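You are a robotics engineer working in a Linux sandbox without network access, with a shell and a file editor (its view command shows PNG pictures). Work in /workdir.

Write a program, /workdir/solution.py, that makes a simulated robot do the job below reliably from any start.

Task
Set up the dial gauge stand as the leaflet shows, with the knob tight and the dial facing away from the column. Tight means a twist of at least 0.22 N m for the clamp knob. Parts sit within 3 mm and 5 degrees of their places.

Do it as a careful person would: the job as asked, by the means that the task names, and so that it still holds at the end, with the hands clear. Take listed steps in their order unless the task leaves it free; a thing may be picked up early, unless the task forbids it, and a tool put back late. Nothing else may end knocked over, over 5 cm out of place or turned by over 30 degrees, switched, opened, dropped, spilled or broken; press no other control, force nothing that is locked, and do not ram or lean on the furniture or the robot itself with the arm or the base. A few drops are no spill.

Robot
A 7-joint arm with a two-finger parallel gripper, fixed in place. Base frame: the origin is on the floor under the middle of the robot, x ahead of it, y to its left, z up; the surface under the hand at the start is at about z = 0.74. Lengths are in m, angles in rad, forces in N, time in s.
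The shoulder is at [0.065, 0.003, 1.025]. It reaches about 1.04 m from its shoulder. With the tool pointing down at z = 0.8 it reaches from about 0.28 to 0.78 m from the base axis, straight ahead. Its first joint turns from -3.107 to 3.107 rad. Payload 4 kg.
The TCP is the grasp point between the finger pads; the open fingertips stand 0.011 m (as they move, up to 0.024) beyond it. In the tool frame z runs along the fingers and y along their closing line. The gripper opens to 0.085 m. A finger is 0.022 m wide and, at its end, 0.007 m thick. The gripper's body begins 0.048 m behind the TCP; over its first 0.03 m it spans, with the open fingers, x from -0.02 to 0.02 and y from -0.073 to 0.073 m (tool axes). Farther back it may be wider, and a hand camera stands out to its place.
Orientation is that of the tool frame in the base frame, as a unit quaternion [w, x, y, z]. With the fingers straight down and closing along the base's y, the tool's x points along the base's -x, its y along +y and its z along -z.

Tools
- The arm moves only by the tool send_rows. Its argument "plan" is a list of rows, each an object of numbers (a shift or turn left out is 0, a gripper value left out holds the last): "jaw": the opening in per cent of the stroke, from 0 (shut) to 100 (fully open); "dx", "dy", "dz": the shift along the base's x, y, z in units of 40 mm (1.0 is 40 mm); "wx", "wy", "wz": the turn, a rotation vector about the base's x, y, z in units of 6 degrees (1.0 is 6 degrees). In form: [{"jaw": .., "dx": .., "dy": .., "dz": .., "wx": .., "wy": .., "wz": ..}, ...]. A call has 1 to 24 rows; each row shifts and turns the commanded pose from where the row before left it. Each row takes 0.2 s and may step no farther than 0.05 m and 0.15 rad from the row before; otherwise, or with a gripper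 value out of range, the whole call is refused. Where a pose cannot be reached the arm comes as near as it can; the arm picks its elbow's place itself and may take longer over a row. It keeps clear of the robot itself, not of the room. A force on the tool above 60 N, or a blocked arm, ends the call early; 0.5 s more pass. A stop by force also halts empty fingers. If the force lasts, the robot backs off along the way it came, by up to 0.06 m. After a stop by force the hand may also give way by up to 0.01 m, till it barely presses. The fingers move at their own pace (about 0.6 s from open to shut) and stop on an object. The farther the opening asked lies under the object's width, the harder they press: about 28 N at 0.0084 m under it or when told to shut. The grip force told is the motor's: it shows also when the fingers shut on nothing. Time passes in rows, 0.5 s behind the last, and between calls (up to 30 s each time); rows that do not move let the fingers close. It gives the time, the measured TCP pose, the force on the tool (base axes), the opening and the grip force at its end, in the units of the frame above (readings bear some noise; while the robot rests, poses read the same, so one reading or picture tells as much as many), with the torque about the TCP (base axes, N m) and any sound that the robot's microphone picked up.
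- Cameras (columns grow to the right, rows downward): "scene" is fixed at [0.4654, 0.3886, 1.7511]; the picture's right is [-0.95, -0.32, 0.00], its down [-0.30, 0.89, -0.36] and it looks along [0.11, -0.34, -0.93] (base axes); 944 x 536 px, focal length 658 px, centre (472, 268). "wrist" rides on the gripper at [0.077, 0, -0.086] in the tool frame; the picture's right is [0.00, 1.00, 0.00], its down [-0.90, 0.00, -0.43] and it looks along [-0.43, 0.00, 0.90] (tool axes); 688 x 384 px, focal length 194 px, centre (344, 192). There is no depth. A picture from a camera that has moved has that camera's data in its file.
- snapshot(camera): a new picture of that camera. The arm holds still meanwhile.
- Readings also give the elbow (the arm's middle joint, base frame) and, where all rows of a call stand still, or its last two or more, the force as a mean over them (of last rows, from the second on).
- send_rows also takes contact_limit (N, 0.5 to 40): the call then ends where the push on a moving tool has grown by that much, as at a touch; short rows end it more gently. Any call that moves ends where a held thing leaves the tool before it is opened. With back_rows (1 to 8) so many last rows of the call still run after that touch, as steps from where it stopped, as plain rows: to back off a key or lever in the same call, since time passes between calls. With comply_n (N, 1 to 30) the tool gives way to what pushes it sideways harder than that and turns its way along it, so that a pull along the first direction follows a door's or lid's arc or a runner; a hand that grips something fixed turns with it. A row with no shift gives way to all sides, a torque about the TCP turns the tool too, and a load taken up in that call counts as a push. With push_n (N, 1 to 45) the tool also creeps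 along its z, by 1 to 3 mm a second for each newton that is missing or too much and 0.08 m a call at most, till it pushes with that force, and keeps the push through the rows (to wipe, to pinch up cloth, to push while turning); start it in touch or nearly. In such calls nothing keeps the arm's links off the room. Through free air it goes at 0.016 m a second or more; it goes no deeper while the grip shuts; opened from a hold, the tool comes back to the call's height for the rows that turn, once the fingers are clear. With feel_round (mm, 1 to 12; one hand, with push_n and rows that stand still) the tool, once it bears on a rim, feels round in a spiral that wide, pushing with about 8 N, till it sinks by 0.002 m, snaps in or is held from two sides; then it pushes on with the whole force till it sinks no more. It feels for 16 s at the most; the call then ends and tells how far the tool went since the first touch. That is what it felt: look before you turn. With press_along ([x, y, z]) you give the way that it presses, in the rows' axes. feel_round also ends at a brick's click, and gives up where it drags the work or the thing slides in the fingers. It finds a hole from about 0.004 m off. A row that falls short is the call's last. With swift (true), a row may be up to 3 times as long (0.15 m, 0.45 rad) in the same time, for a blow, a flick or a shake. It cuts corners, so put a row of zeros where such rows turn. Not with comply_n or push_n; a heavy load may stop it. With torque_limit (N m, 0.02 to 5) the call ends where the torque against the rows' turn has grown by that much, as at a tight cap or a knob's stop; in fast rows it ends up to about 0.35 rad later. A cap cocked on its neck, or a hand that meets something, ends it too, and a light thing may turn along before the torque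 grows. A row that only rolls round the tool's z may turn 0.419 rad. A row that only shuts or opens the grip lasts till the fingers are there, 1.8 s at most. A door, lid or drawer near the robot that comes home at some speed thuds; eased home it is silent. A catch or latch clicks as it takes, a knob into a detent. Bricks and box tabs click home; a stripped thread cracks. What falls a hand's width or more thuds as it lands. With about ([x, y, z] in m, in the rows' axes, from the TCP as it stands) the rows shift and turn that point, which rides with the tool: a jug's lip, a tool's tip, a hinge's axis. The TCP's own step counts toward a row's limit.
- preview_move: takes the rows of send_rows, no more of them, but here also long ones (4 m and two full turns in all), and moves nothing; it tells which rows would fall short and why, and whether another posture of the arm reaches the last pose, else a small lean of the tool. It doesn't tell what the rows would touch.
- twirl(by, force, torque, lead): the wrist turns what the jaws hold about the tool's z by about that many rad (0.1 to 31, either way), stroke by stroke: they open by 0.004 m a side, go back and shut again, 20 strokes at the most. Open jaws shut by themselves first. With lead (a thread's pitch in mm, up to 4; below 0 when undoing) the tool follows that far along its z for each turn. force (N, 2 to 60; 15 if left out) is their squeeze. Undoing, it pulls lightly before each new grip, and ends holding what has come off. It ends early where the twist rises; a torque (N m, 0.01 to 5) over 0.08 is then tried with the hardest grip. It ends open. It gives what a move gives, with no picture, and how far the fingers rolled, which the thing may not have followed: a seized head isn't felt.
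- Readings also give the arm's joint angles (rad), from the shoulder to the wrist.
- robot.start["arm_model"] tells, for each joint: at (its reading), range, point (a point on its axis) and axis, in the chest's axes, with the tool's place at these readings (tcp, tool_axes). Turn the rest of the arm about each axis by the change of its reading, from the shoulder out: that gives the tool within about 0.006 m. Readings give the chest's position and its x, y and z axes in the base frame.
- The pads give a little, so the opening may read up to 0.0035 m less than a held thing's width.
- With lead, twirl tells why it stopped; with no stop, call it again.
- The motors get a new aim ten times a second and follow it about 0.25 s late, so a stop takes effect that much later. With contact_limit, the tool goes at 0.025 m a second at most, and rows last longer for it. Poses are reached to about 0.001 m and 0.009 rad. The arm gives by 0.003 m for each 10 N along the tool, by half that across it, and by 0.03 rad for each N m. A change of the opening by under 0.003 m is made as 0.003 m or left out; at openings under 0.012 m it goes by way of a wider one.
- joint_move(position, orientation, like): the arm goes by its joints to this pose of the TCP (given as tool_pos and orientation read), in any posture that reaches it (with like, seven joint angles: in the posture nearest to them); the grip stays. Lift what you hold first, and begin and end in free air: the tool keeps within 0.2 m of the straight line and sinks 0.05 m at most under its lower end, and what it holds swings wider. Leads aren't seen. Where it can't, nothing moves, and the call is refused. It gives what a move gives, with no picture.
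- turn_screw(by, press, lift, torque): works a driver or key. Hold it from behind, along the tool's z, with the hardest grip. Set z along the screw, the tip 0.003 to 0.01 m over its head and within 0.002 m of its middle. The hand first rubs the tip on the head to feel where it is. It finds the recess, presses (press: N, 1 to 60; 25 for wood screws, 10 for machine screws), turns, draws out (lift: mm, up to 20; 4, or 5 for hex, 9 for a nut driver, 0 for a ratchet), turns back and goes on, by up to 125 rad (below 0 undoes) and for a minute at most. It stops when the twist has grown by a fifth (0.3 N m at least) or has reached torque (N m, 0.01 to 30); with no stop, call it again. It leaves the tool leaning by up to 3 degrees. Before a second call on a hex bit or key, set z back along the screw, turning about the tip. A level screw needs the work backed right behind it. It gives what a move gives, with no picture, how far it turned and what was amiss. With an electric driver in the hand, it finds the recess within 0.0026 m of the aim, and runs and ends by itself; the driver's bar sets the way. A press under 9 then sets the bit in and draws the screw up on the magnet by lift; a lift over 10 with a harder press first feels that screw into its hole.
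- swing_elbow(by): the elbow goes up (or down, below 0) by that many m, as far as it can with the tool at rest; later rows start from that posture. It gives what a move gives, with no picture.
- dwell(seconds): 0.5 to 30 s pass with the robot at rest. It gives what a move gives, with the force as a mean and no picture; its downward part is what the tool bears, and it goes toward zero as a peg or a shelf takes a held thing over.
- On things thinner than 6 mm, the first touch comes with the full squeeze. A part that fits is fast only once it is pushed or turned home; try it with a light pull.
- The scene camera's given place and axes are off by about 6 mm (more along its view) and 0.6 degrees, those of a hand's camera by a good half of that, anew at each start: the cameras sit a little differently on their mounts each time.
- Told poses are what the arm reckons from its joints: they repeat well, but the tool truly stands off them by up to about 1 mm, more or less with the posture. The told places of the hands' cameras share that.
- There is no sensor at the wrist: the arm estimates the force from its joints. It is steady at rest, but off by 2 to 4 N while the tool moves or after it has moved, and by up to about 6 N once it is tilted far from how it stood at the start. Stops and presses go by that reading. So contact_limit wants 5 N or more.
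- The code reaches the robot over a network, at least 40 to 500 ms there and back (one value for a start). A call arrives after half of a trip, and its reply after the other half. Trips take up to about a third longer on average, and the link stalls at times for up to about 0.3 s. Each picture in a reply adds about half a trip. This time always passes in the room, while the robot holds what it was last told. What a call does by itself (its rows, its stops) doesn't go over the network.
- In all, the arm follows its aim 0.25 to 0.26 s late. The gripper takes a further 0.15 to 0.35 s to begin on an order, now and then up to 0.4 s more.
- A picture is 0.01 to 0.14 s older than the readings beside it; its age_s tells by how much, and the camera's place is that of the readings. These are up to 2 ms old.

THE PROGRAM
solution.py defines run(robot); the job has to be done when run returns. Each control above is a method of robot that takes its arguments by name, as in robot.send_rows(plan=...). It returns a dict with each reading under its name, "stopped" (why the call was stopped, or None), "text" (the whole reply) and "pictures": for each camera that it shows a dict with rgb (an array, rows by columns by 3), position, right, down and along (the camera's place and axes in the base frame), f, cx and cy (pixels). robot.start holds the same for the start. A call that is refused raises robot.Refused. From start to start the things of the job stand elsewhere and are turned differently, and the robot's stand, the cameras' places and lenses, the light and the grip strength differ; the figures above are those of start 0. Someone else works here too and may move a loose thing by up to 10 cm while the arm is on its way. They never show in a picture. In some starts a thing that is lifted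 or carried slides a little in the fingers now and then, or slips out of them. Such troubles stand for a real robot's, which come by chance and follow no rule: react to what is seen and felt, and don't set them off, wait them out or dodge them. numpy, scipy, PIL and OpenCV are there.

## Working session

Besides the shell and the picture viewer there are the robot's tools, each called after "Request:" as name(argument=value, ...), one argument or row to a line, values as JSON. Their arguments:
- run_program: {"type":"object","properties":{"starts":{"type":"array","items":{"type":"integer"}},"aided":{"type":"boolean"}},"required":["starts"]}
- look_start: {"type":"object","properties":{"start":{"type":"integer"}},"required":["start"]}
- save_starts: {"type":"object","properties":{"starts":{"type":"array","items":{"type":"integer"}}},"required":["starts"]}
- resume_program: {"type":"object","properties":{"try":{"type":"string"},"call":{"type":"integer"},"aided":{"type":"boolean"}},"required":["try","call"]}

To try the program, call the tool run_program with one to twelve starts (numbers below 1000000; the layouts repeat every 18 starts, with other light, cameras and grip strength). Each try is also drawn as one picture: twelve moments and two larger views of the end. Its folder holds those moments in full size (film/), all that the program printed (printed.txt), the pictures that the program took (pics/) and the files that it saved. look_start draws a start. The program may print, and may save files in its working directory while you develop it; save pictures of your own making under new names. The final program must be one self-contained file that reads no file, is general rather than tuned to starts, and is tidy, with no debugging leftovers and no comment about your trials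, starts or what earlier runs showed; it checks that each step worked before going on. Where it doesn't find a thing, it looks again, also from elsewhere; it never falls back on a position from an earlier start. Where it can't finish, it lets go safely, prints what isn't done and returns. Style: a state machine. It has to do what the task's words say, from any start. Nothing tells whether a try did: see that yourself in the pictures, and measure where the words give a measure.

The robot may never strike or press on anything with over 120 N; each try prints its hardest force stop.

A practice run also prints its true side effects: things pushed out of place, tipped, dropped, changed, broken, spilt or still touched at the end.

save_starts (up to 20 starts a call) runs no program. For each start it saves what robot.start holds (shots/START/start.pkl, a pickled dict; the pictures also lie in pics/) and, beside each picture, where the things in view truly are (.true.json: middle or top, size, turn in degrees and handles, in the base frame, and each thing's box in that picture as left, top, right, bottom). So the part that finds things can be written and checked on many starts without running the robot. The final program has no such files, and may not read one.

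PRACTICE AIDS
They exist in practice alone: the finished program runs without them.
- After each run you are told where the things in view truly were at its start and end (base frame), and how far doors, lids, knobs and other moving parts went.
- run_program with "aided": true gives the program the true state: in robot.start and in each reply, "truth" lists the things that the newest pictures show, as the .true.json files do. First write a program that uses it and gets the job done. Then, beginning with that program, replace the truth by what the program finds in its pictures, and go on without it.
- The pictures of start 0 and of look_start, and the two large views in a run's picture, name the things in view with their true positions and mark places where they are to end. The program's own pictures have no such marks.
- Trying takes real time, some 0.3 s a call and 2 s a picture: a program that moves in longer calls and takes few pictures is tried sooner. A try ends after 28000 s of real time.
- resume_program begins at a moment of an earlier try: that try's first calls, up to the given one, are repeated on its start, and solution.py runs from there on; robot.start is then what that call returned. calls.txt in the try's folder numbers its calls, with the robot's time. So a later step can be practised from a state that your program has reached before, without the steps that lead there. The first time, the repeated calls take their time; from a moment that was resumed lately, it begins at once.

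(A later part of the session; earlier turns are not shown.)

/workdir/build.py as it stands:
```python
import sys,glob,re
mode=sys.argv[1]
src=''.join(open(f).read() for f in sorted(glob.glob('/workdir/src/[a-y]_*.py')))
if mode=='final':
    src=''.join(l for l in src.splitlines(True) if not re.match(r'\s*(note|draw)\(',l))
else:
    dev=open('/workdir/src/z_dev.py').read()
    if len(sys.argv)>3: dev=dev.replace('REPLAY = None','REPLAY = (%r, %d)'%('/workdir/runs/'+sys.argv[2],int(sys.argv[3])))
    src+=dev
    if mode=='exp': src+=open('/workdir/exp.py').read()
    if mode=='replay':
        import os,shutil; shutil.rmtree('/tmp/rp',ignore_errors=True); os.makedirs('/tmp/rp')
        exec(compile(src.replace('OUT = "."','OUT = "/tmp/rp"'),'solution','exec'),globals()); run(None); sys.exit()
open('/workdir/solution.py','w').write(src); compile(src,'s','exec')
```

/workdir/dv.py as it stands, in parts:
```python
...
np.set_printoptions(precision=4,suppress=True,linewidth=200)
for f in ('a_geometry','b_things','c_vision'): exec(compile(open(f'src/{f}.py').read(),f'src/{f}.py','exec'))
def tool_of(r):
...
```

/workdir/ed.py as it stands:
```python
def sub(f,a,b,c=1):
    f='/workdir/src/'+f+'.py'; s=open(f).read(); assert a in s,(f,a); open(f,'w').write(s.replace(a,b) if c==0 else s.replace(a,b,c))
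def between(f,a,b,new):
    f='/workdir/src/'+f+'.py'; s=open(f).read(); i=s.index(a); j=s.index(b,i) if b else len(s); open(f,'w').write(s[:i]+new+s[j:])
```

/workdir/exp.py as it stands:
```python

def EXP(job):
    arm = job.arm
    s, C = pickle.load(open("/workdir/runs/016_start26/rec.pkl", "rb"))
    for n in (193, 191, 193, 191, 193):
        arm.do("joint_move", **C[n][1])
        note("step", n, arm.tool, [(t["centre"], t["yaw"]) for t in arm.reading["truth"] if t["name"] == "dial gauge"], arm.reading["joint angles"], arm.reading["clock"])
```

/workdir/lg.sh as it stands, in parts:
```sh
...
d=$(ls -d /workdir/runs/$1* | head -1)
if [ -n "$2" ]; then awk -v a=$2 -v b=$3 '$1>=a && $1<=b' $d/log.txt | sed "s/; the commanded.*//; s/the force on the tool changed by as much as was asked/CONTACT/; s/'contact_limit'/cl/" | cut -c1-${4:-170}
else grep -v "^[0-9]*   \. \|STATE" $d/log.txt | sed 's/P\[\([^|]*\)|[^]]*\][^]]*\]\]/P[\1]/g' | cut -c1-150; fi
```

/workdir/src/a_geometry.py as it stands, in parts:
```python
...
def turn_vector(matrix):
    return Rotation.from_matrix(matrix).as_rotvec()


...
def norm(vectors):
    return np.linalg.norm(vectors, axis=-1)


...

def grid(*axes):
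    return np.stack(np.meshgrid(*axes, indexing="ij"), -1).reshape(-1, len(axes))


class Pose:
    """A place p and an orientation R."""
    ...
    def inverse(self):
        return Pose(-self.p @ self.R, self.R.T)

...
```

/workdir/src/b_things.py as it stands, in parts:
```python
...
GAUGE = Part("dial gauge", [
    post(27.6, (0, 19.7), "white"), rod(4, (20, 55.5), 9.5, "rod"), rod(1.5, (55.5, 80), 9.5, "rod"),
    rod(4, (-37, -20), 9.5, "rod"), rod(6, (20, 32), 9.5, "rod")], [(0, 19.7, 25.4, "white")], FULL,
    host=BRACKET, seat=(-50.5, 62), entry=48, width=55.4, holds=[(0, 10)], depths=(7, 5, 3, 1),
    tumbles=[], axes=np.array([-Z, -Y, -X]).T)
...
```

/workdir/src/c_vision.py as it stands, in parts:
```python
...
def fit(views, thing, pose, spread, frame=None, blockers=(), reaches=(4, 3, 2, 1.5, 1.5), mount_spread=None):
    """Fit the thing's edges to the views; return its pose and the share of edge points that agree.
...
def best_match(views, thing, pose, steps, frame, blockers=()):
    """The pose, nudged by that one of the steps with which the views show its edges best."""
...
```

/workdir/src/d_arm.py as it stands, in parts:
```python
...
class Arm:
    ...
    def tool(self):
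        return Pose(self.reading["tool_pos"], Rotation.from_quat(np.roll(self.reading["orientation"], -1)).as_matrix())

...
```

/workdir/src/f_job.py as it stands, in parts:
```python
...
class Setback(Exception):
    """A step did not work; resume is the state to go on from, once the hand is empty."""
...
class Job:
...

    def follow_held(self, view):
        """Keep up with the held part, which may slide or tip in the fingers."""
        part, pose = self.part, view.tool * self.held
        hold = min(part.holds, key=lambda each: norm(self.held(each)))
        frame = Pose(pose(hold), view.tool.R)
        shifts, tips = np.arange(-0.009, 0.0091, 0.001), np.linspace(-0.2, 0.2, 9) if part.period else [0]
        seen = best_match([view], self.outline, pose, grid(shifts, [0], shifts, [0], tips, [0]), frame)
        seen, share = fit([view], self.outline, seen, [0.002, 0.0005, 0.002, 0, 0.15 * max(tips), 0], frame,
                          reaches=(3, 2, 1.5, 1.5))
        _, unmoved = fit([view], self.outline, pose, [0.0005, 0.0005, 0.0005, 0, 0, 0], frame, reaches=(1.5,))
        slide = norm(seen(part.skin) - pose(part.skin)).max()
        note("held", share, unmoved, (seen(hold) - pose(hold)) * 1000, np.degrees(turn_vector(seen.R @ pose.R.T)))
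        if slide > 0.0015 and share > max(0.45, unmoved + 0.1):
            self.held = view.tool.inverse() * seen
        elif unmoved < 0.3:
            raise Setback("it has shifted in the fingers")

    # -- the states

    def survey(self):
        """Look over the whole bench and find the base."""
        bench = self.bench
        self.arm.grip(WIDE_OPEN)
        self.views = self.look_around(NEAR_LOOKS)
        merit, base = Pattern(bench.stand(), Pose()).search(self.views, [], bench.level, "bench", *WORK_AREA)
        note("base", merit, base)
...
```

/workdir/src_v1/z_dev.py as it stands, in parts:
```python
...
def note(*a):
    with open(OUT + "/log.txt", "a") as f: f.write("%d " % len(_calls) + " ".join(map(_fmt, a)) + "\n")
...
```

```bash
cd /workdir && for r in 016_start18 016_start25 013_start10 013_start2; do echo == $r; grep -a -B7 -A5 feel_round runs/$r/log.txt | sed "s/; the commanded.*//; s/the force on the tool changed by as much as was asked/CONTACT/; s/'contact_limit'/cl/" | cut -c1-230; done
```

```text
== 016_start18
99 align [-0.08 -0.06 37.  ] [-0.   0.   0.1]
100   . send_rows 4x[ 0.1  0.1 -9. ] {cl: 8} [0.7064 0.0906 0.8878] F [0.5 1 -0.1] w 0.0358 31 t 203.6 
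100 STATE SEAT gauge bracket
101   . send_rows 24x[  0.    0.  -28.2] {cl: 7} [0.7059 0.0905 0.8793] F [-0.4 0.6 1] w 0.0358 30.7 t 206.7 stopped in row 13: CONTACT
101 seating 19.21 [-0.4  0.6  1. ] [-0.22 -0.03 0.2]
102   . send_rows 24x[ -0.2   0.3 -23.3] {cl: 16} [0.7059 0.0904 0.8792] F [-2 0.9 1.8] w 0.0358 30.6 t 209.8 stopped in row 13: CONTACT
102 seating 19.08 [-2.   0.9  1.8] [-0.22 0.04 0.2]
103   . send_rows 6x[0 0 0] {'push_n': 12, 'feel_round': 3, 'press_along': [0, 0, -1]} [0.7049 0.0903 0.86] F [0.8 0.2 1.7] w 0.0358 31.3 t 213.2 stopped in row 6: it sank and bears again, or is held from two sides
104   . send_rows 6x[ 0.   0.  -5.9] {cl: 16} [0.7049 0.0904 0.86] F [-1.2 0.1 8.9] w 0.0358 30.7 t 215 
104 seating -0.07388 [-1.2  0.1  8.9] [-0.18 0.12 0.09]
104 seated -0.07388 [-1.2  0.1  8.9]
104 STATE RELEASE gauge bracket
105   . send_rows 1x[0 0 0]  [0.7049 0.0904 0.86] F [1.3 0.5 2.1] w 0.0477 0.1 t 217.1 
== 016_start25
116 align [-0.02  0.11 37.  ] [0.   0.   0.01]
117   . send_rows 4x[ 0.  -0.1 -9. ] {cl: 8} [0.7049 0.1413 0.8865] F [-0.2 0.1 -0.2] w 0.036 28.6 t 247.1 
117 STATE SEAT gauge bracket
118   . send_rows 24x[  0.    0.  -28.3] {cl: 7} [0.7042 0.1406 0.8777] F [-1.3 -0.6 -0.7] w 0.036 29.2 t 250 stopped in row 12: CONTACT
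118 seating 19.07 [-1.3 -0.6 -0.7] [-0.03 -0.24 0.03]
119   . send_rows 24x[ -0.6  -0.1 -23.1] {cl: 16} [0.704 0.1404 0.8774] F [-3.4 -0.4 2.3] w 0.036 28.6 t 253 stopped in row 12: CONTACT
119 seating 18.77 [-3.4 -0.4  2.3] [-0.09 -0.09 -0.01]
120   . send_rows 6x[0 0 0] {'push_n': 12, 'feel_round': 3, 'press_along': [0, 0, -1]} [0.7033 0.1399 0.8585] F [-0.9 -0.9 0.8] w 0.036 29 t 256.4 stopped in row 6: it sank and bears again, or is held from two sides
121   . send_rows 7x[ 0.  0. -6.] {cl: 16} [0.7033 0.1399 0.8584] F [-3.7 -1.4 9.2] w 0.036 28.9 t 258.4 
121 seating -0.09796 [-3.7 -1.4  9.2] [-0.02 -0.16 0.07]
121 seated -0.09796 [-3.7 -1.4  9.2]
121 STATE RELEASE gauge bracket
122   . send_rows 1x[0 0 0]  [0.7034 0.1399 0.8587] F [-0.7 -0.1 1.4] w 0.0475 0.1 t 260.5 
== 013_start10
228   . send_rows 1x[ 1.6 -0.1  0. ]  [0.7128 -0.0112 0.9059] F [-1 -0.2 1.7] w 0.0352 38.5 t 378.9 
228 STATE SEAT clamp knob
229   . send_rows 7x[  0.   0. -13.] {cl: 6} [0.7129 -0.0106 0.8927] F [1.6 0.5 2] w 0.0352 39 t 381.2 stopped in row 7: CONTACT
230   . send_rows 14x[  0.    0.  -13.2] {cl: 7} [0.7129 -0.0106 0.8927] F [1.8 0.5 2.1] w 0.0352 38.3 t 383.2 stopped in row 7: CONTACT
230 seating [0.07 0.4  9.2 ] [ 0.24  0.28 -0.12] [1.8 0.5 2.1] [-0.11 0.21 0.17]
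231   . send_rows 16x[  0.1   0.4 -15.2] {cl: 16} [0.7128 -0.0106 0.8927] F [1.6 0.5 2.2] w 0.0352 39 t 386.5 stopped in row 13: CONTACT
231 seating [-0.03  0.4   9.2 ] [ 0.24  0.17 -0.12] [1.6 0.5 2.2] [-0.12 0.2 0.15]
232   . send_rows 6x[0 0 0] {'push_n': 12, 'feel_round': 3, 'press_along': [0, 0, -1]} [0.7127 -0.0106 0.8922] F [1.4 -6.3 6.1] w 0.0352 38.9 t 403.7 
232 [chest position: [-0.0, -0.0004, 1.0248] chest axes: [[1.0, 0.0, 0.0002], [0.0, 1.0, 0.0002], [-0.0002, -0.0002, 1.0]]]
232 seating [-0.13  0.4   8.7 ] [ 0.24 -0.17 -0.46] [ 1.4 -6.3  6.1] [-0.26 0.37 0.13]
233   . send_rows 6x[0 0 0] {'push_n': 12, 'feel_round': 3, 'press_along': [0, 0, -1]} [0.713 -0.0102 0.8917] F [4.3 -8.7 9.6] w 0.0352 38.9 t 420.6 
233 [chest position: [-0.0, -0.0004, 1.0248] chest axes: [[1.0, 0.0, 0.0001], [0.0, 1.0, 0.0002], [-0.0001, -0.0002, 1.0]]]
234 STATE TIGHTEN clamp knob
235   . twirl  {'by': 12, 'force': 20, 'torque': 0.3, 'lead': 1.25} [0.7136 -0.0104 0.8901] F [1.1 1.6 -0.1] w 0.052 0.1 t 470.5 
235 [fingers rolled: 12.008 strokes: 5] [-0.09 0.09 0.05] [0.141 0.995 0.478 0.803 -0.405 1.424 -2.344]
236   . twirl  {'by': 12, 'force': 20, 'torque': 0.3, 'lead': 1.25} [0.7117 -0.0101 0.8885] F [2.6 2.1 1.9] w 0.052 0 t 529.6 
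== 013_start2
111   . send_rows 1x[0.9 0.2 0. ]  [0.7051 -0.0096 0.8956] F [-0.5 -0.5 -0.8] w 0.036 29.3 t 218 
111 STATE SEAT gauge bracket
112   . send_rows 7x[  0.   0. -13.] {cl: 6} [0.7055 -0.0093 0.8816] F [0.4 -0.2 -0.2] w 0.036 28.9 t 220.1 
113   . send_rows 24x[  0.    0.  -23.2] {cl: 7} [0.7047 -0.0094 0.8789] F [-0.2 -0.4 -1.3] w 0.036 28.4 t 222.2 stopped in row 7: CONTACT
113 seating [-1.16 -0.05 20.6 ] [ 0.2   0.3  -0.01] [-0.2 -0.4 -1.3] [0.16 0.23 -0.04]
114   . send_rows 24x[ -1.   -0.  -23.6] {cl: 16} [0.705 -0.0095 0.8689] F [-0.1 -0.2 0.7] w 0.036 28.3 t 227.1 stopped in row 21: CONTACT
114 seating [-0.86 -0.15 10.6 ] [ 0.2   0.3  -0.01] [-0.1 -0.2  0.7] [0.09 0.14 0.12]
115   . send_rows 6x[0 0 0] {'push_n': 12, 'feel_round': 3, 'press_along': [0, 0, -1]} [0.7052 -0.0093 0.8605] F [-0.7 -1.3 3.5] w 0.036 29.1 t 239 stopped in row 6: it sank and bears again, or is held from two sides
115 [chest axes: [[1.0, 0.0, 0.0], [0.0, 1.0, 0.0], [0.0, 0.0, 1.0]] stopped in row 6: it sank and bears again, or is held from two sides
115 seating [-0.66  0.05  2.2 ] [-0.26  0.42 -0.12] [-0.7 -1.3  3.5] [0.21 -0.01 0.16]
116   . send_rows 6x[0 0 0] {'push_n': 12, 'feel_round': 3, 'press_along': [0, 0, -1]} [0.7048 -0.0096 0.8601] F [-1 0.7 1] w 0.036 28.7 t 246.8 stopped in row 6: it sank and bears again, or is held from two sides
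116 [chest axes: [[1.0, 0.0, 0.0], [0.0, 1.0, 0.0], [0.0, 0.0, 1.0]] stopped in row 6: it sank and bears again, or is held from two sides
117 STATE RELEASE gauge bracket
118   . send_rows 1x[0 0 0]  [0.7048 -0.0096 0.8601] F [-0.7 0.5 0.6] w 0.0476 0.1 t 248.1 
119   . send_rows 4x[ 0.   0.  29.4]  [0.7047 -0.0097 0.8895] F [0.7 0.1 -1.5] w 0.0476 0.1 t 249.5 
119 STATE CHECK gauge bracket
```

```bash
cd /workdir && for r in runs/01[56]*; do echo == $r; grep -a "STATE SEAT\|seating\|seated" $r/log.txt | sed 's/STATE SEAT//; s/\] \[.*//' | awk '/seat/{printf " | %s %s %s %s %s", $3,$4,$5,$6,$7; next}{printf "\n%s %s",$1,$3}'; echo; done
```

```text
== runs/015_start16

39 anvil | 0.1924 [-0.2 0.6 1.3  | 0.1924 [-0.2 0.6 1.3] 
58 cylinder | -0.3021 [-1.8 0.4 5.3  | -0.3021 [-1.8 0.4 5.3] 
77 sleeve | -0.002947 [ 0. -1.4 0.8 | -0.002947 [ 0. -1.4 0.8]
98 bracket | -0.06823 [-1.9 0. 5.3  | -0.06823 [-1.9 0. 5.3] 
118 knob | -0.8988 [-0.6 1.4 4.5  | -0.8988 [-0.6 1.4 4.5] 
141 bush | 0.2 [-0.7 -1.1 5.4  | 0.2 [-0.7 -1.1 5.4] 
161 gauge | 0.8522 [ 1.9 -1.5 2.1 | 0.8522 [ 1.9 -1.5 2.1]
== runs/016_start18

41 anvil | 0.5998 [1.2 0.7 1.7  | 0.5998 [1.2 0.7 1.7] 
60 cylinder | -0.198 [-0.4 -1.8 7.  | -0.198 [-0.4 -1.8 7. ]
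79 sleeve | 0.3019 [0.7 0.7 1.6  | 0.3019 [0.7 0.7 1.6] 
100 bracket | 19.21 [-0.4 0.6 1.  | 19.08 [-2. 0.9 1.8  | -0.07388 [-1.2 0.1 8.9  | -0.07388 [-1.2 0.1 8.9] 
122 knob | 0.2984 [ 0.7 -0.7 6.4 | 0.2984 [ 0.7 -0.7 6.4]
145 bush | -0.2944 [-1.6 2.7 9.6  | -0.2944 [-1.6 2.7 9.6] 
165 gauge | 0.08751 [-1.7 0.7 10.9  | 0.08751 [-1.7 0.7 10.9] 
== runs/016_start20

130 anvil | 4.7 [ 0. -1.2 -1. | -0.3009 [-5.7 -2.7 8.6  | -0.3009 [-5.7 -2.7 8.6] 
150 cylinder | -0.3026 [-1.4 -0.7 4.2  | -0.3026 [-1.4 -0.7 4.2] 
169 sleeve | 0.001228 [-3. -0.8 6.8  | 0.001228 [-3. -0.8 6.8] 
190 bracket | 0.0151 [-3.5 -1.4 7.4  | 0.0151 [-3.5 -1.4 7.4] 
210 knob | -0.1021 [-1.8 -2.6 3.7  | -0.1021 [-1.8 -2.6 3.7] 
233 bush | 0.09967 [-2.9 -1.1 7.9  | 0.09967 [-2.9 -1.1 7.9] 
288 gauge | -2.098 [-1. -2.3 3.3  | -2.098 [-1. -2.3 3.3] 
== runs/016_start21

41 anvil | -0.101 [2. 0.3 2.7  | -0.101 [2. 0.3 2.7] 
60 cylinder | -0.1985 [-0.2 0.7 2.2  | -0.1985 [-0.2 0.7 2.2] 
138 sleeve | -0.4016 [ 0.3 -2.4 6.7 | -0.4016 [ 0.3 -2.4 6.7]
159 bracket | 18.21 [ 1. 0.9 -0.1 | 0.3933 [-6.6 -3.5 8.6  | 0.3933 [-6.6 -3.5 8.6] 
196 knob | -0.3 [ 0.4 -0.4 6.1 | -0.3 [ 0.4 -0.4 6.1]
219 bush | -0.2 [-0.3 0.2 7.9  | -0.2 [-0.3 0.2 7.9] 
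239 gauge | -0.1355 [-0.3 2. 6.2  | -0.1355 [-0.3 2. 6.2] 
== runs/016_start22

41 anvil | 0.0001965 [-0.7 -0.8 -1.2  | 0.0001965 [-0.7 -0.8 -1.2] 
60 cylinder | 0.0004 [0.5 0.8 0.9  | 0.0004 [0.5 0.8 0.9] 
79 sleeve | 0.09985 [ 0.1 0.6 -0.5 | 0.09985 [ 0.1 0.6 -0.5]
100 bracket | -0.07387 [-0.3 1.5 -1.5  | -0.07387 [-0.3 1.5 -1.5] 
136 knob | -0.1002 [-1.8 1.1 5.  | -0.1002 [-1.8 1.1 5. ]
159 bush | -0.7966 [-1.9 0. 3.8  | -0.7966 [-1.9 0. 3.8] 
195 gauge | -0.3285 [-1. 1.4 5.1  | -0.3285 [-1. 1.4 5.1] 
== runs/016_start24

41 anvil | -0.09591 [-1.4 0.5 -1.1  | -0.09591 [-1.4 0.5 -1.1] 
60 cylinder | 0.2094 [-0.7 1. -1.1  | 0.2094 [-0.7 1. -1.1] 
79 sleeve | -0.1002 [-2. 0.6 5.4  | -0.1002 [-2. 0.6 5.4] 
100 bracket | 0.1879 [-3.4 2.2 4.2  | 0.1879 [-3.4 2.2 4.2] 
120 knob | -0.1987 [-2.8 0.7 3.5  | -0.1987 [-2.8 0.7 3.5] 
143 bush | -0.4998 [-4.8 -0.6 6.1  | -0.4998 [-4.8 -0.6 6.1] 
179 gauge | 0.1903 [-2.5 0.1 5.4  | 0.1903 [-2.5 0.1 5.4] 
== runs/016_start25

41 anvil | 6.2 [-1.7 -0.6 1.5  | 0.09991 [-4.8 -1.7 8.5  | 0.09991 [-4.8 -1.7 8.5] 
61 cylinder | 0.101 [-1.3 0. 0.8  | 0.101 [-1.3 0. 0.8] 
80 sleeve | -0.09758 [-0.6 0.8 1.3  | -0.09758 [-0.6 0.8 1.3] 
117 bracket | 19.07 [-1.3 -0.6 -0.7  | 18.77 [-3.4 -0.4 2.3  | -0.09796 [-3.7 -1.4 9.2  | -0.09796 [-3.7 -1.4 9.2] 
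139 knob | 0.0006798 [-2.3 -0.3 5.8  | 0.0006798 [-2.3 -0.3 5.8] 
162 bush | 0.007795 [-2.2 -0.8 8.3  | 0.007795 [-2.2 -0.8 8.3] 
182 gauge | -0.3855 [-1. -1.6 10.2  | -0.3855 [-1. -1.6 10.2] 
== runs/016_start26

41 anvil | 0.2001 [ 0.1 -0.7 1.4 | 0.2001 [ 0.1 -0.7 1.4]
60 cylinder | 2.413 [ 1.6 -1.1 0.8 | 2.413 [ 1.6 -1.1 0.8]
97 sleeve | -0.1393 [-0.9 -1.2 7.  | -0.1393 [-0.9 -1.2 7. ]
118 bracket | 0.002168 [-1.3 -1.3 7.2  | 0.002168 [-1.3 -1.3 7.2] 
138 knob | -0.1021 [ 2.3 -0.5 5.6 | -0.1021 [ 2.3 -0.5 5.6]
161 bush | 0.005491 [ 2.4 -0.7 7.2 | 0.005491 [ 2.4 -0.7 7.2]
183 gauge | -0.5725 [ 2.5 -1.1 6.4 | -0.5725 [ 2.5 -1.1 6.4]
== runs/016_start27

75 anvil | 0.1 [-0.7 -2.1 0.8  | 0.1 [-0.7 -2.1 0.8] 
94 cylinder | 0.0001187 [-0.3 -2.2 5.3  | 0.0001187 [-0.3 -2.2 5.3] 
113 sleeve | 0.3888 [ 1.6 -2. 1. | 0.3888 [ 1.6 -2. 1.
153 bracket | 16.11 [ 8. 2.2 -2.1 | 0.2939 [ 2.3 -0.3 9.4 | 0.2939 [ 2.3 -0.3 9.4]
173 knob | -0.09739 [-2.9 -3.2 4.7  | -0.09739 [-2.9 -3.2 4.7] 
196 bush | 0.01501 [-0.9 -0.5 5.5  | 0.01501 [-0.9 -0.5 5.5] 
216 gauge | 47.44 [1.8 0.1 3.1  | 46.78 [1.1 1.2 4.  | 36.72 [2.3 0.5 0.2  | -3.889 [0.1 0.4 4.4] 
```

```bash
cd /workdir && python - <<'E'
from ed import *
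between('f_job','    def follow_held(self, view):','    # -- the states','''    def follow_held(self, view):
        """Keep up with the held part, which may slide, tip or roll between the pads."""
        part, pose = self.part, view.tool * self.held
        hold = min(part.holds, key=lambda each: norm(self.held(each)))
        closing, axis = view.tool.R[:, 1], pose.R[:, 2]
        axes = np.array([np.cross(closing, axis), closing, axis]).T
        tip, roll = 0.2 * bool(part.period), 0.3 * (part is GAUGE)
        shifts, seen = span(0.009, 0.001), pose
        for steps in (grid(shifts, [0], shifts, [0], span(tip, 0.05), [0]),
                      grid([0], [0], [0], [0], span(tip / 2, 0.02), span(roll, 0.015))):
            seen = best_match([view], self.outline, seen, steps, Pose(seen(hold), axes))
        frame = Pose(seen(hold), axes)
        seen, share = fit([view], self.outline, seen, [0.002, 0.0005, 0.002, 0, 0.15 * tip, 0.1 * roll], frame,
                          reaches=(3, 2, 1.5, 1.5))
        _, unmoved = fit([view], self.outline, pose, [0.0005, 0.0005, 0.0005, 0, 0, 0], frame, reaches=(1.5,))
        slide = norm(seen(part.skin) - pose(part.skin)).max()
        note("held", share, unmoved, slide * 1000, (seen(hold) - pose(hold)) * 1000, np.degrees(turn_vector(seen.R @ pose.R.T)))
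        if slide > 0.0015 and share > max(0.45, unmoved + (0.03 if roll else 0.1)):
            self.held = view.tool.inverse() * seen
        elif unmoved < 0.3:
            raise Setback("it has shifted in the fingers")

''')
sub('a_geometry','def grid(*axes):','''def span(reach, step):
    """Values from -reach to reach."""
    return np.arange(-round(reach / step), round(reach / step) + 1) * step


def grid(*axes):''')
E
for r in 016_start27 016_start26 016_start18 016_start21 016_start20 016_start22 016_start24 016_start25 015_start16; do echo == $r; python build.py replay $r 999; grep -a "held\|MISM" /tmp/rp/log.txt | tail -3; [ $r = 016_start27 ] && cp -r /tmp/rp/ov /tmp/ov27; done
```

```text
== 016_start27
Not done: dial gauge. Last trouble: it is not in the fingers.
215 held 0.8812 0.8302 6.924 [-0.2  -0.43 -1.17] [-4.54  0.6   0.04]
219   . send_rows 6x[0 0 0] {'push_n': 12, 'feel_round': 3, 'press_along': [0, 0, -1]} [0.641 0.0409 0.94] F [3.4 -1.5 1.9] w 0.0552 22.8 t 635.3 stopped in row 6: it sank and bears again, or is held from two sides; the commanded pose is now the measured one
221   . send_rows 6x[0 0 0] {'push_n': 12, 'feel_round': 6, 'press_along': [0, 0, -1]} [0.6474 0.0372 0.9102] F [2.9 1.4 1.4] w 0.0552 22.7 t 649 stopped in row 6: it sank and bears again, or is held from two sides; the commanded pose is now the measured one
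== 016_start26
The stand is set up.
160 held 0.7875 0.7863 0.5908 [-0.54 -0.23  0.05] [0. 0. 0.]
180 held 0.8279 0.2926 9.453 [ 6.41 -2.29 -2.34] [-2.86 -0.18  0.04]
182 held 0.8428 0.8349 0.2379 [-0.07  0.1  -0.02] [-0.13 -0.1   0.06]
== 016_start18
The stand is set up. Not seen in the last look: height sleeve.
121 held 0.8355 0.8389 0.7913 [-0.68 -0.36 -0.19] [0. 0. 0.]
144 held 0.7878 0.8037 0.3467 [-0.2  -0.08 -0.27] [0. 0. 0.]
164 held 0.7942 0.7044 1.594 [0.97 0.34 0.41] [-0.56  0.55  0.53]
== 016_start21
The stand is set up. Not seen in the last look: flanged bush.
195 held 0.8236 0.7886 0.8561 [-0.15  0.11 -0.84] [0. 0. 0.]
218 held 0.8889 0.9191 0.6612 [-0.11  0.2  -0.62] [0. 0. 0.]
238 held 0.7536 0.7634 2.226 [ 0.49 -0.72 -0.34] [2.07 0.07 0.  ]
== 016_start20
The stand is set up. Not seen in the last look: flanged bush.
232 held 0.8537 0.868 1.478 [-1.13  0.09 -0.95] [0. 0. 0.]
266   . joint_move   [0.7344 -0.3337 0.8623] F [1.5 -1.4 -0.5] w 0.0177 2.5 t 764 the held thing left the tool; the commanded pose is now the measured one
287 held 0.8291 0.7982 1.207 [-0.33 -1.    0.49] [ 0.08  0.01 -0.  ]
== 016_start22
The stand is set up.
135 held 0.7568 0.7794 0.3977 [-0.26 -0.27 -0.14] [0. 0. 0.]
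158 held 0.8226 0.7619 2.829 [-1.35  0.25 -2.48] [0. 0. 0.]
194 held 0.8668 0.8591 0.6852 [-0.05 -0.01  0.64] [-0.01  0.14  0.  ]
== 016_start24
The stand is set up. Not seen in the last look: height sleeve.
119 held 0.8852 0.8592 0.7617 [0.36 0.02 0.67] [0. 0. 0.]
142 held 0.9003 0.8841 1.148 [ 0.43 -0.04  1.06] [0. 0. 0.]
178 held 0.8599 0.7986 0.8317 [ 0.3 -0.1  0.7] [ 0.03  0.18 -0.  ]
== 016_start25
The stand is set up.
138 held 0.8637 0.8852 0.6381 [-0.31  0.5  -0.24] [0. 0. 0.]
161 held 0.8103 0.8392 1.513 [-0.75 -0.03 -1.32] [0. 0. 0.]
181 held 0.8195 0.7386 0.9899 [ 0.56 -0.08  0.34] [-0.22 -0.2   0.  ]
== 015_start16
140 held 0.8169 0.7887 0.3385 [-0.28 -0.07 -0.17] [0. 0. 0.]
160 held 0.7867 0.7272 1.762 [ 0.19 -0.2   0.77] [-0.95 -0.12 -0.01]
170 MISMATCH send_rows snapshot
```

```bash
cd /workdir && cat t_plan.py; grep -a -h "plan" runs/01[56]*/log.txt | awk '1' | grep -a -v "z \[ *-\?0\.[0-2][0-9]* *-\?0\.[0-9]* *-\(1\.\|0\.9\)[0-9]* *\]\]$" | cut -c1-200
```

```text
import sys,glob,pickle,json,time
exec(''.join(open(f).read() for f in sorted(glob.glob('/workdir/src/[a-z]_*.py'))))
def truth_places(s):
    T={}
    for f in glob.glob(f'shots/{s}/pics/*.true.json')+glob.glob(f'shots/{s}/*.true.json'):
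        j=json.load(open(f)); j=j if isinstance(j,list) else j.get('things',j)
        for t in j: T.setdefault(t['name'],t)
    import os
    if os.path.exists(f'runs/008_start{s}/log.pkl'):
        for l in pickle.load(open(f'runs/008_start{s}/log.pkl','rb')):
            for t in l[3]: T.setdefault(t['name'],t)
    P={}
    for th in PARTS+[BASE,REST,LEAFLET]:
        t=T.get({BASE:'granite stand base',LEAFLET:'gauge stand leaflet'}.get(th,th.name))
        if not t: continue
        yaw=np.radians(t['yaw']+{BRACKET:90,GAUGE:-90,BASE:90,LEAFLET:90}.get(th,0)); 
        if th is LEAFLET: yaw=wrap(2*yaw)/2
        p=Pose([*t['centre'][:2],t['foot_top_z'][0]],turn(yaw*Z))
        P[th]=p*Pose([{BRACKET:.019,GAUGE:-.0215,LEAFLET:-.0965}.get(th,0),0,0])
    return P
class V:
    tones={'bench':1}; free=1
    def pixels(s,p): return p
    def sample(s,i,p): return np.ones(p.shape[:-1]+(2,))
if __name__=='__main__':
  for s in map(int,sys.argv[1:]) if sys.argv[1:] else range(18):
    class R: start=pickle.load(open(f'shots/{s}/start.pkl','rb'))
    b=Bench(Arm(R)); b.places.update(truth_places(s)); out=[]; t0=time.time()
    for part in PARTS:
        if part not in b.places: out.append('?'); b.places[part]=b.seat(part); continue
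        pose=b.places[part]; p=b.plan_fitting(part,pose); tag=''
        if not p: p=b.plan_parking(part,pose,[V()]); tag='PARK'
        if not p: out.append(part.name[-5:]+' NONE')
        else:
            t=p.pose*p.grip; g=p.grip; 
            out.append('%s%s %.1f l%.0f j%.1f z%.0f'%(part.name[-3:],tag,p.cost,np.degrees(tilt(t,-1)),b.arm.joints_for(t)[6],1000*g(fingertip(part.width)*Z)[2])+(' y%.0f'%np.degrees(np.arctan2(g.R[0,1],-g.R[1,1])) if part.period else ''))
        b.places[part]=b.seat(part)
    print(s,'|'.join(out),'%.0fs'%(time.time()-t0))
25 plan fit 1.458 P[0.7769 0.3620 0.7669|x [0.8  0.46 0.38] z [ 0.33  0.19 -0.92]] P[0.6964 0.0946 0.8069|x [ 0.81 -0.44  0.38] z [ 0.34 -0.18 -0.92]]
43 plan fit 0.01533 P[0.5832 0.2916 0.7672|x [0.87 0.5  0.  ] z [ 0.  0. -1.]] P[0.7039 0.0904 0.8212|x [1. 0. 0.] z [ 0.  0. -1.]]
103 plan fit 1.612 P[0.6168 0.0402 0.7692|x [1. 0. 0.] z [ 0.  0. -1.]] P[0.7639 0.0902 0.8832|x [ 1. -0.  0.] z [ 0.  0. -1.]]
126 plan fit 0.05208 P[0.7410 -0.0587 0.8279|x [1. 0. 0.] z [ 0.  0. -1.]] P[0.7038 0.0905 0.8799|x [1. 0. 0.] z [ 0.  0. -1.]]
146 plan fit 1.677 P[0.6732 -0.2503 0.7625|x [0.8  0.59 0.  ] z [ 0.  0. -1.]] P[0.6899 0.0907 0.8931|x [-0. -0.  1.] z [ 1. -0.  0.]]
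27 plan fit 0.06538 P[0.4570 0.2273 0.7650|x [0.87 0.5  0.  ] z [ 0.  0. -1.]] P[0.6543 0.0907 0.8050|x [ 1. -0.  0.] z [ 0.  0. -1.]]
64 plan fit 0.02243 P[0.6001 -0.0463 0.7881|x [1. 0. 0.] z [ 0.  0. -1.]] P[0.7143 0.0906 0.8281|x [ 1. -0.  0.] z [ 0.  0. -1.]]
85 plan fit 0.2242 P[0.6658 0.2430 0.7671|x [-0.15 -0.99  0.  ] z [ 0.  0. -1.]] P[0.7063 0.0906 0.8591|x [1. 0. 0.] z [ 0.  0. -1.]]
107 plan fit 0.1222 P[0.5047 -0.0309 0.7701|x [1. 0. 0.] z [ 0.  0. -1.]] P[0.7144 0.0906 0.8841|x [ 1. -0.  0.] z [ 0.  0. -1.]]
130 plan fit 0.0222 P[0.6644 -0.1184 0.8288|x [ 0.97 -0.26  0.  ] z [ 0.  0. -1.]] P[0.6544 0.0908 0.8808|x [ 1. -0.  0.] z [ 0.  0. -1.]]
150 plan fit 3.113 P[0.7871 -0.0914 0.7668|x [0.62 0.6  0.5 ] z [ 0.36  0.35 -0.87]] P[0.6368 0.0842 0.9009|x [-0.5   0.61 -0.61] z [ 0.87  0.35 -0.35]]
27 plan fit 0.004481 P[0.6780 0.1837 0.7647|x [0.97 0.26 0.  ] z [ 0.  0. -1.]] P[0.6527 -0.0100 0.8047|x [1. 0. 0.] z [ 0.  0. -1.]]
44 plan fit 0.004359 P[0.6786 0.1831 0.7647|x [0.97 0.26 0.  ] z [ 0.  0. -1.]] P[0.6527 -0.0100 0.8047|x [1. 0. 0.] z [ 0.  0. -1.]]
62 plan fit 0.05873 P[0.6457 -0.0274 0.8043|x [0.87 0.5  0.  ] z [ 0.  0. -1.]] P[0.6527 -0.0100 0.8047|x [1. 0. 0.] z [ 0.  0. -1.]]
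71 plan fit 0.0366 P[0.6824 -0.0544 0.8043|x [0.97 0.26 0.  ] z [ 0.  0. -1.]] P[0.6527 -0.0100 0.8047|x [1. 0. 0.] z [ 0.  0. -1.]]
82 plan fit 0.01952 P[0.6657 -0.0512 0.8043|x [ 0.97 -0.26  0.  ] z [ 0.  0. -1.]] P[0.6527 -0.0100 0.8047|x [1. 0. 0.] z [ 0.  0. -1.]]
92 plan fit 0.06159 P[0.6511 -0.0446 0.8043|x [0.87 0.5  0.  ] z [ 0.  0. -1.]] P[0.6527 -0.0100 0.8047|x [1. 0. 0.] z [ 0.  0. -1.]]
101 plan fit 0.06144 P[0.6488 -0.0435 0.8043|x [0.87 0.5  0.  ] z [ 0.  0. -1.]] P[0.6527 -0.0100 0.8047|x [1. 0. 0.] z [ 0.  0. -1.]]
116 plan fit 0.01213 P[0.6739 0.0639 0.8043|x [1. 0. 0.] z [ 0.  0. -1.]] P[0.6527 -0.0100 0.8047|x [1. 0. 0.] z [ 0.  0. -1.]]
154 plan fit 0.003199 P[0.5493 -0.0081 0.7877|x [1. 0. 0.] z [ 0.  0. -1.]] P[0.7124 -0.0100 0.8277|x [1. 0. 0.] z [ 0.  0. -1.]]
175 plan fit 0.09515 P[0.5403 0.1623 0.7668|x [ 0.82 -0.57  0.  ] z [ 0.  0. -1.]] P[0.7046 -0.0099 0.8588|x [1. 0. 0.] z [ 0.  0. -1.]]
195 plan fit 0.009259 P[0.5222 -0.1614 0.7698|x [ 0.97 -0.26  0.  ] z [ 0.  0. -1.]] P[0.7126 -0.0098 0.8838|x [1. 0. 0.] z [ 0.  0. -1.]]
218 plan fit 0.008211 P[0.7074 -0.1308 0.8285|x [ 0.97 -0.26  0.  ] z [ 0.  0. -1.]] P[0.6524 -0.0099 0.8805|x [1. 0. 0.] z [ 0.  0. -1.]]
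238 plan fit 2.866 P[0.7529 -0.2767 0.7658|x [ 0.91 -0.17  0.38] z [ 0.38 -0.07 -0.92]] P[0.6361 -0.0048 0.8984|x [-0.39 -0.65 -0.65] z [ 0.92 -0.27 -0.27]]
254 plan fit 2.069 P[0.7339 -0.3325 0.7665|x [-0.43  0.75 -0.5 ] z [ 0.25 -0.43 -0.87]] P[0.6353 -0.0094 0.9034|x [ 0.5  -0.    0.87] z [ 0.87 -0.   -0.5 ]]
273 plan fit 2.655 P[0.7421 -0.3325 0.7665|x [-0.54  0.68 -0.5 ] z [ 0.31 -0.39 -0.87]] P[0.6354 -0.0069 0.9031|x [0.5  0.22 0.84] z [ 0.87 -0.13 -0.48]]
27 plan fit 0.02724 P[0.5408 0.3046 0.7648|x [0.87 0.5  0.  ] z [ 0.  0. -1.]] P[0.6533 0.1401 0.8048|x [1. 0. 0.] z [ 0.  0. -1.]]
45 plan fit 0.03252 P[0.6752 0.2828 0.7678|x [0.87 0.5  0.  ] z [ 0.  0. -1.]] P[0.6534 0.1401 0.8218|x [ 1. -0.  0.] z [ 0.  0. -1.]]
64 plan fit 0.02496 P[0.6358 0.0222 0.7878|x [1. 0. 0.] z [ 0.  0. -1.]] P[0.7133 0.1402 0.8278|x [1. 0. 0.] z [ 0.  0. -1.]]
79 plan fit 0.02637 P[0.5848 0.0276 0.7878|x [1. 0. 0.] z [ 0.  0. -1.]] P[0.7133 0.1402 0.8278|x [1. 0. 0.] z [ 0.  0. -1.]]
124 plan fit 0.03318 P[0.6644 0.0859 0.8274|x [0.97 0.26 0.  ] z [ 0.  0. -1.]] P[0.7133 0.1402 0.8278|x [1. 0. 0.] z [ 0.  0. -1.]]
144 plan fit 2.126 P[0.6391 0.4050 0.7668|x [-0.6 -0.8  0. ] z [ 0.  0. -1.]] P[0.7213 0.1402 0.8588|x [1. 0. 0.] z [ 0.  0. -1.]]
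165 plan park 0.662 P[0.7909 -0.0220 0.7757|x [0.99 0.   0.13] z [ 0.13  0.   -0.99]] P[0.5000 -0.2573 0.7757|x [-0.   -0.99  0.13] z [-0.   -0.13 -0.99]]
181 plan fit 0.02228 P[0.5000 -0.2600 0.7698|x [ 0.87 -0.5   0.  ] z [ 0.  0. -1.]] P[0.7133 0.1403 0.8838|x [ 1. -0.  0.] z [ 0.  0. -1.]]
204 plan fit 0.03528 P[0.7201 -0.0798 0.8285|x [1. 0. 0.] z [ 0.  0. -1.]] P[0.6534 0.1406 0.8805|x [1. 0. 0.] z [ 0.  0. -1.]]
224 plan fit 1.588 P[0.5295 -0.1033 0.7631|x [ 0.99 -0.17  0.  ] z [ 0.  0. -1.]] P[0.6396 0.1404 0.8938|x [-0. -0.  1.] z [ 1. -0.  0.]]
27 plan fit 0.01419 P[0.6080 0.2626 0.7637|x [0.87 0.5  0.  ] z [ 0.  0. -1.]] P[0.6533 0.0399 0.8037|x [1. 0. 0.] z [ 0.  0. -1.]]
45 plan fit 0.01774 P[0.5702 0.1987 0.7668|x [0.97 0.26 0.  ] z [ 0.  0. -1.]] P[0.6533 0.0398 0.8208|x [ 1. -0.  0.] z [ 0.  0. -1.]]
64 plan fit 0.01286 P[0.5563 -0.0986 0.7867|x [ 0.97 -0.26  0.  ] z [ 0.  0. -1.]] P[0.7131 0.0400 0.8267|x [ 1. -0.  0.] z [ 0.  0. -1.]]
121 plan fit 0.0174 P[0.5200 0.2000 0.7688|x [0.87 0.5  0.  ] z [ 0.  0. -1.]] P[0.7132 0.0399 0.8828|x [1. 0. 0.] z [ 0.  0. -1.]]
180 plan fit 1.901 P[0.5297 0.2000 0.7655|x [ 0.87 -0.   -0.5 ] z [-0.5   0.   -0.87]] P[0.6360 0.0399 0.9024|x [ 0.5  -0.    0.87] z [ 0.87 -0.   -0.5 ]]
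27 plan fit 0.02609 P[0.5365 0.1430 0.7635|x [0.97 0.26 0.  ] z [ 0.  0. -1.]] P[0.6529 0.1393 0.8035|x [1. 0. 0.] z [ 0.  0. -1.]]
64 plan fit 0.03346 P[0.5069 0.0621 0.7866|x [0.97 0.26 0.  ] z [ 0.  0. -1.]] P[0.7128 0.1393 0.8266|x [ 1. -0.  0.] z [ 0.  0. -1.]]
85 plan fit 2.035 P[0.7080 0.4829 0.7690|x [0.58 0.72 0.38] z [ 0.24  0.3  -0.92]] P[0.6694 0.1395 0.8610|x [0.92 0.   0.38] z [ 0.38  0.   -0.92]]
105 plan fit 0.0266 P[0.5567 0.2525 0.7686|x [0.87 0.5  0.  ] z [ 0.  0. -1.]] P[0.7129 0.1392 0.8826|x [ 1. -0.  0.] z [ 0.  0. -1.]]
128 plan fit 0.03241 P[0.6952 -0.1091 0.8273|x [ 0.97 -0.26  0.  ] z [ 0.  0. -1.]] P[0.6528 0.1395 0.8793|x [ 1. -0.  0.] z [ 0.  0. -1.]]
164 plan fit 1.623 P[0.5600 -0.0600 0.7619|x [ 0.87 -0.5   0.  ] z [ 0.  0. -1.]] P[0.6392 0.1393 0.8926|x [-0. -0.  1.] z [ 1. -0.  0.]]
27 plan fit 0.02639 P[0.6351 0.3070 0.7641|x [0.87 0.5  0.  ] z [ 0.  0. -1.]] P[0.6530 0.1402 0.8041|x [1. 0. 0.] z [ 0.  0. -1.]]
46 plan fit 0.02465 P[0.5148 0.4399 0.7672|x [0.71 0.71 0.  ] z [ 0.  0. -1.]] P[0.6528 0.1401 0.8212|x [1. 0. 0.] z [ 0.  0. -1.]]
86 plan park 1.679 P[0.7443 0.4867 0.7684|x [0.6  0.63 0.5 ] z [ 0.34  0.36 -0.87]] P[0.4492 0.3386 0.7684|x [ 0.43 -0.75  0.5 ] z [ 0.25 -0.43 -0.87]]
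102 plan fit 0.1611 P[0.4545 0.3295 0.7662|x [-0.5   0.87  0.  ] z [ 0.  0. -1.]] P[0.7050 0.1402 0.8582|x [1. 0. 0.] z [ 0.  0. -1.]]
124 plan fit 0.02357 P[0.7155 -0.1564 0.7692|x [ 0.97 -0.26  0.  ] z [ 0.  0. -1.]] P[0.7127 0.1400 0.8832|x [1. 0. 0.] z [ 0.  0. -1.]]
167 plan fit 1.622 P[0.6295 -0.0648 0.7625|x [ 0.88 -0.48  0.  ] z [ 0.  0. -1.]] P[0.6390 0.1403 0.8932|x [ 0. -0.  1.] z [1. 0. 0.]]
27 plan fit 0.01301 P[0.6932 0.2142 0.7652|x [0.97 0.26 0.  ] z [ 0.  0. -1.]] P[0.6536 0.0383 0.8052|x [ 1. -0.  0.] z [ 0.  0. -1.]]
64 plan fit 0.007267 P[0.5463 0.1237 0.7882|x [0.97 0.26 0.  ] z [ 0.  0. -1.]] P[0.7135 0.0384 0.8282|x [ 1. -0.  0.] z [ 0.  0. -1.]]
83 plan fit 0.01044 P[0.5827 0.1154 0.7882|x [0.97 0.26 0.  ] z [ 0.  0. -1.]] P[0.7135 0.0384 0.8282|x [ 1. -0.  0.] z [ 0.  0. -1.]]
103 plan fit 0.03693 P[0.4554 0.2679 0.7673|x [0.96 0.28 0.  ] z [ 0.  0. -1.]] P[0.7054 0.0382 0.8593|x [ 1. -0.  0.] z [ 0.  0. -1.]]
123 plan fit 0.01688 P[0.5547 -0.0759 0.7703|x [ 0.97 -0.26  0.  ] z [ 0.  0. -1.]] P[0.7133 0.0379 0.8843|x [ 1. -0.  0.] z [ 0.  0. -1.]]
146 plan fit 0.007638 P[0.6267 -0.1576 0.8290|x [ 0.97 -0.26  0.  ] z [ 0.  0. -1.]] P[0.6529 0.0383 0.8810|x [ 1. -0.  0.] z [ 0.  0. -1.]]
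166 plan fit 2.469 P[0.7418 -0.1244 0.7654|x [-0.63  0.76 -0.13] z [ 0.08 -0.1  -0.99]] P[0.6376 0.0392 0.8960|x [0.13 0.5  0.86] z [ 0.99 -0.07 -0.11]]
27 plan fit 0.01717 P[0.6511 0.2269 0.7645|x [0.97 0.26 0.  ] z [ 0.  0. -1.]] P[0.6525 0.0407 0.8045|x [1. 0. 0.] z [ 0.  0. -1.]]
44 plan fit 0.01708 P[0.6507 0.2262 0.7645|x [0.97 0.26 0.  ] z [ 0.  0. -1.]] P[0.6525 0.0407 0.8045|x [1. 0. 0.] z [ 0.  0. -1.]]
61 plan fit 0.01912 P[0.6497 0.2397 0.7645|x [0.97 0.26 0.  ] z [ 0.  0. -1.]] P[0.6525 0.0407 0.8045|x [1. 0. 0.] z [ 0.  0. -1.]]
79 plan fit 0.008982 P[0.6083 0.3001 0.7676|x [0.87 0.5  0.  ] z [ 0.  0. -1.]] P[0.6524 0.0408 0.8216|x [1. 0. 0.] z [ 0.  0. -1.]]
98 plan fit 0.01054 P[0.5279 0.2986 0.7875|x [0.87 0.5  0.  ] z [ 0.  0. -1.]] P[0.7123 0.0408 0.8275|x [1. 0. 0.] z [ 0.  0. -1.]]
119 plan fit 3.81 P[0.4964 0.1301 0.7672|x [ 0.79  0.1  -0.61] z [-0.6  -0.08 -0.79]] P[0.6917 0.0408 0.8592|x [-0.79 -0.   -0.61] z [ 0.61  0.   -0.79]]
138 plan fit 3.81 P[0.4968 0.1301 0.7672|x [ 0.79  0.1  -0.61] z [-0.6  -0.08 -0.79]] P[0.6917 0.0408 0.8592|x [-0.79 -0.   -0.61] z [ 0.61  0.   -0.79]]
158 plan fit 0.4586 P[0.4658 0.0006 0.7696|x [1. 0. 0.] z [ 0.  0. -1.]] P[0.7130 0.0411 0.8836|x [1. 0. 0.] z [ 0.  0. -1.]]
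201 plan fit 1.953 P[0.5826 -0.2107 0.7663|x [ 0.58  0.65 -0.5 ] z [-0.33 -0.37 -0.87]] P[0.6354 0.0407 0.9032|x [ 0.5  -0.    0.87] z [ 0.87 -0.   -0.5 ]]
```

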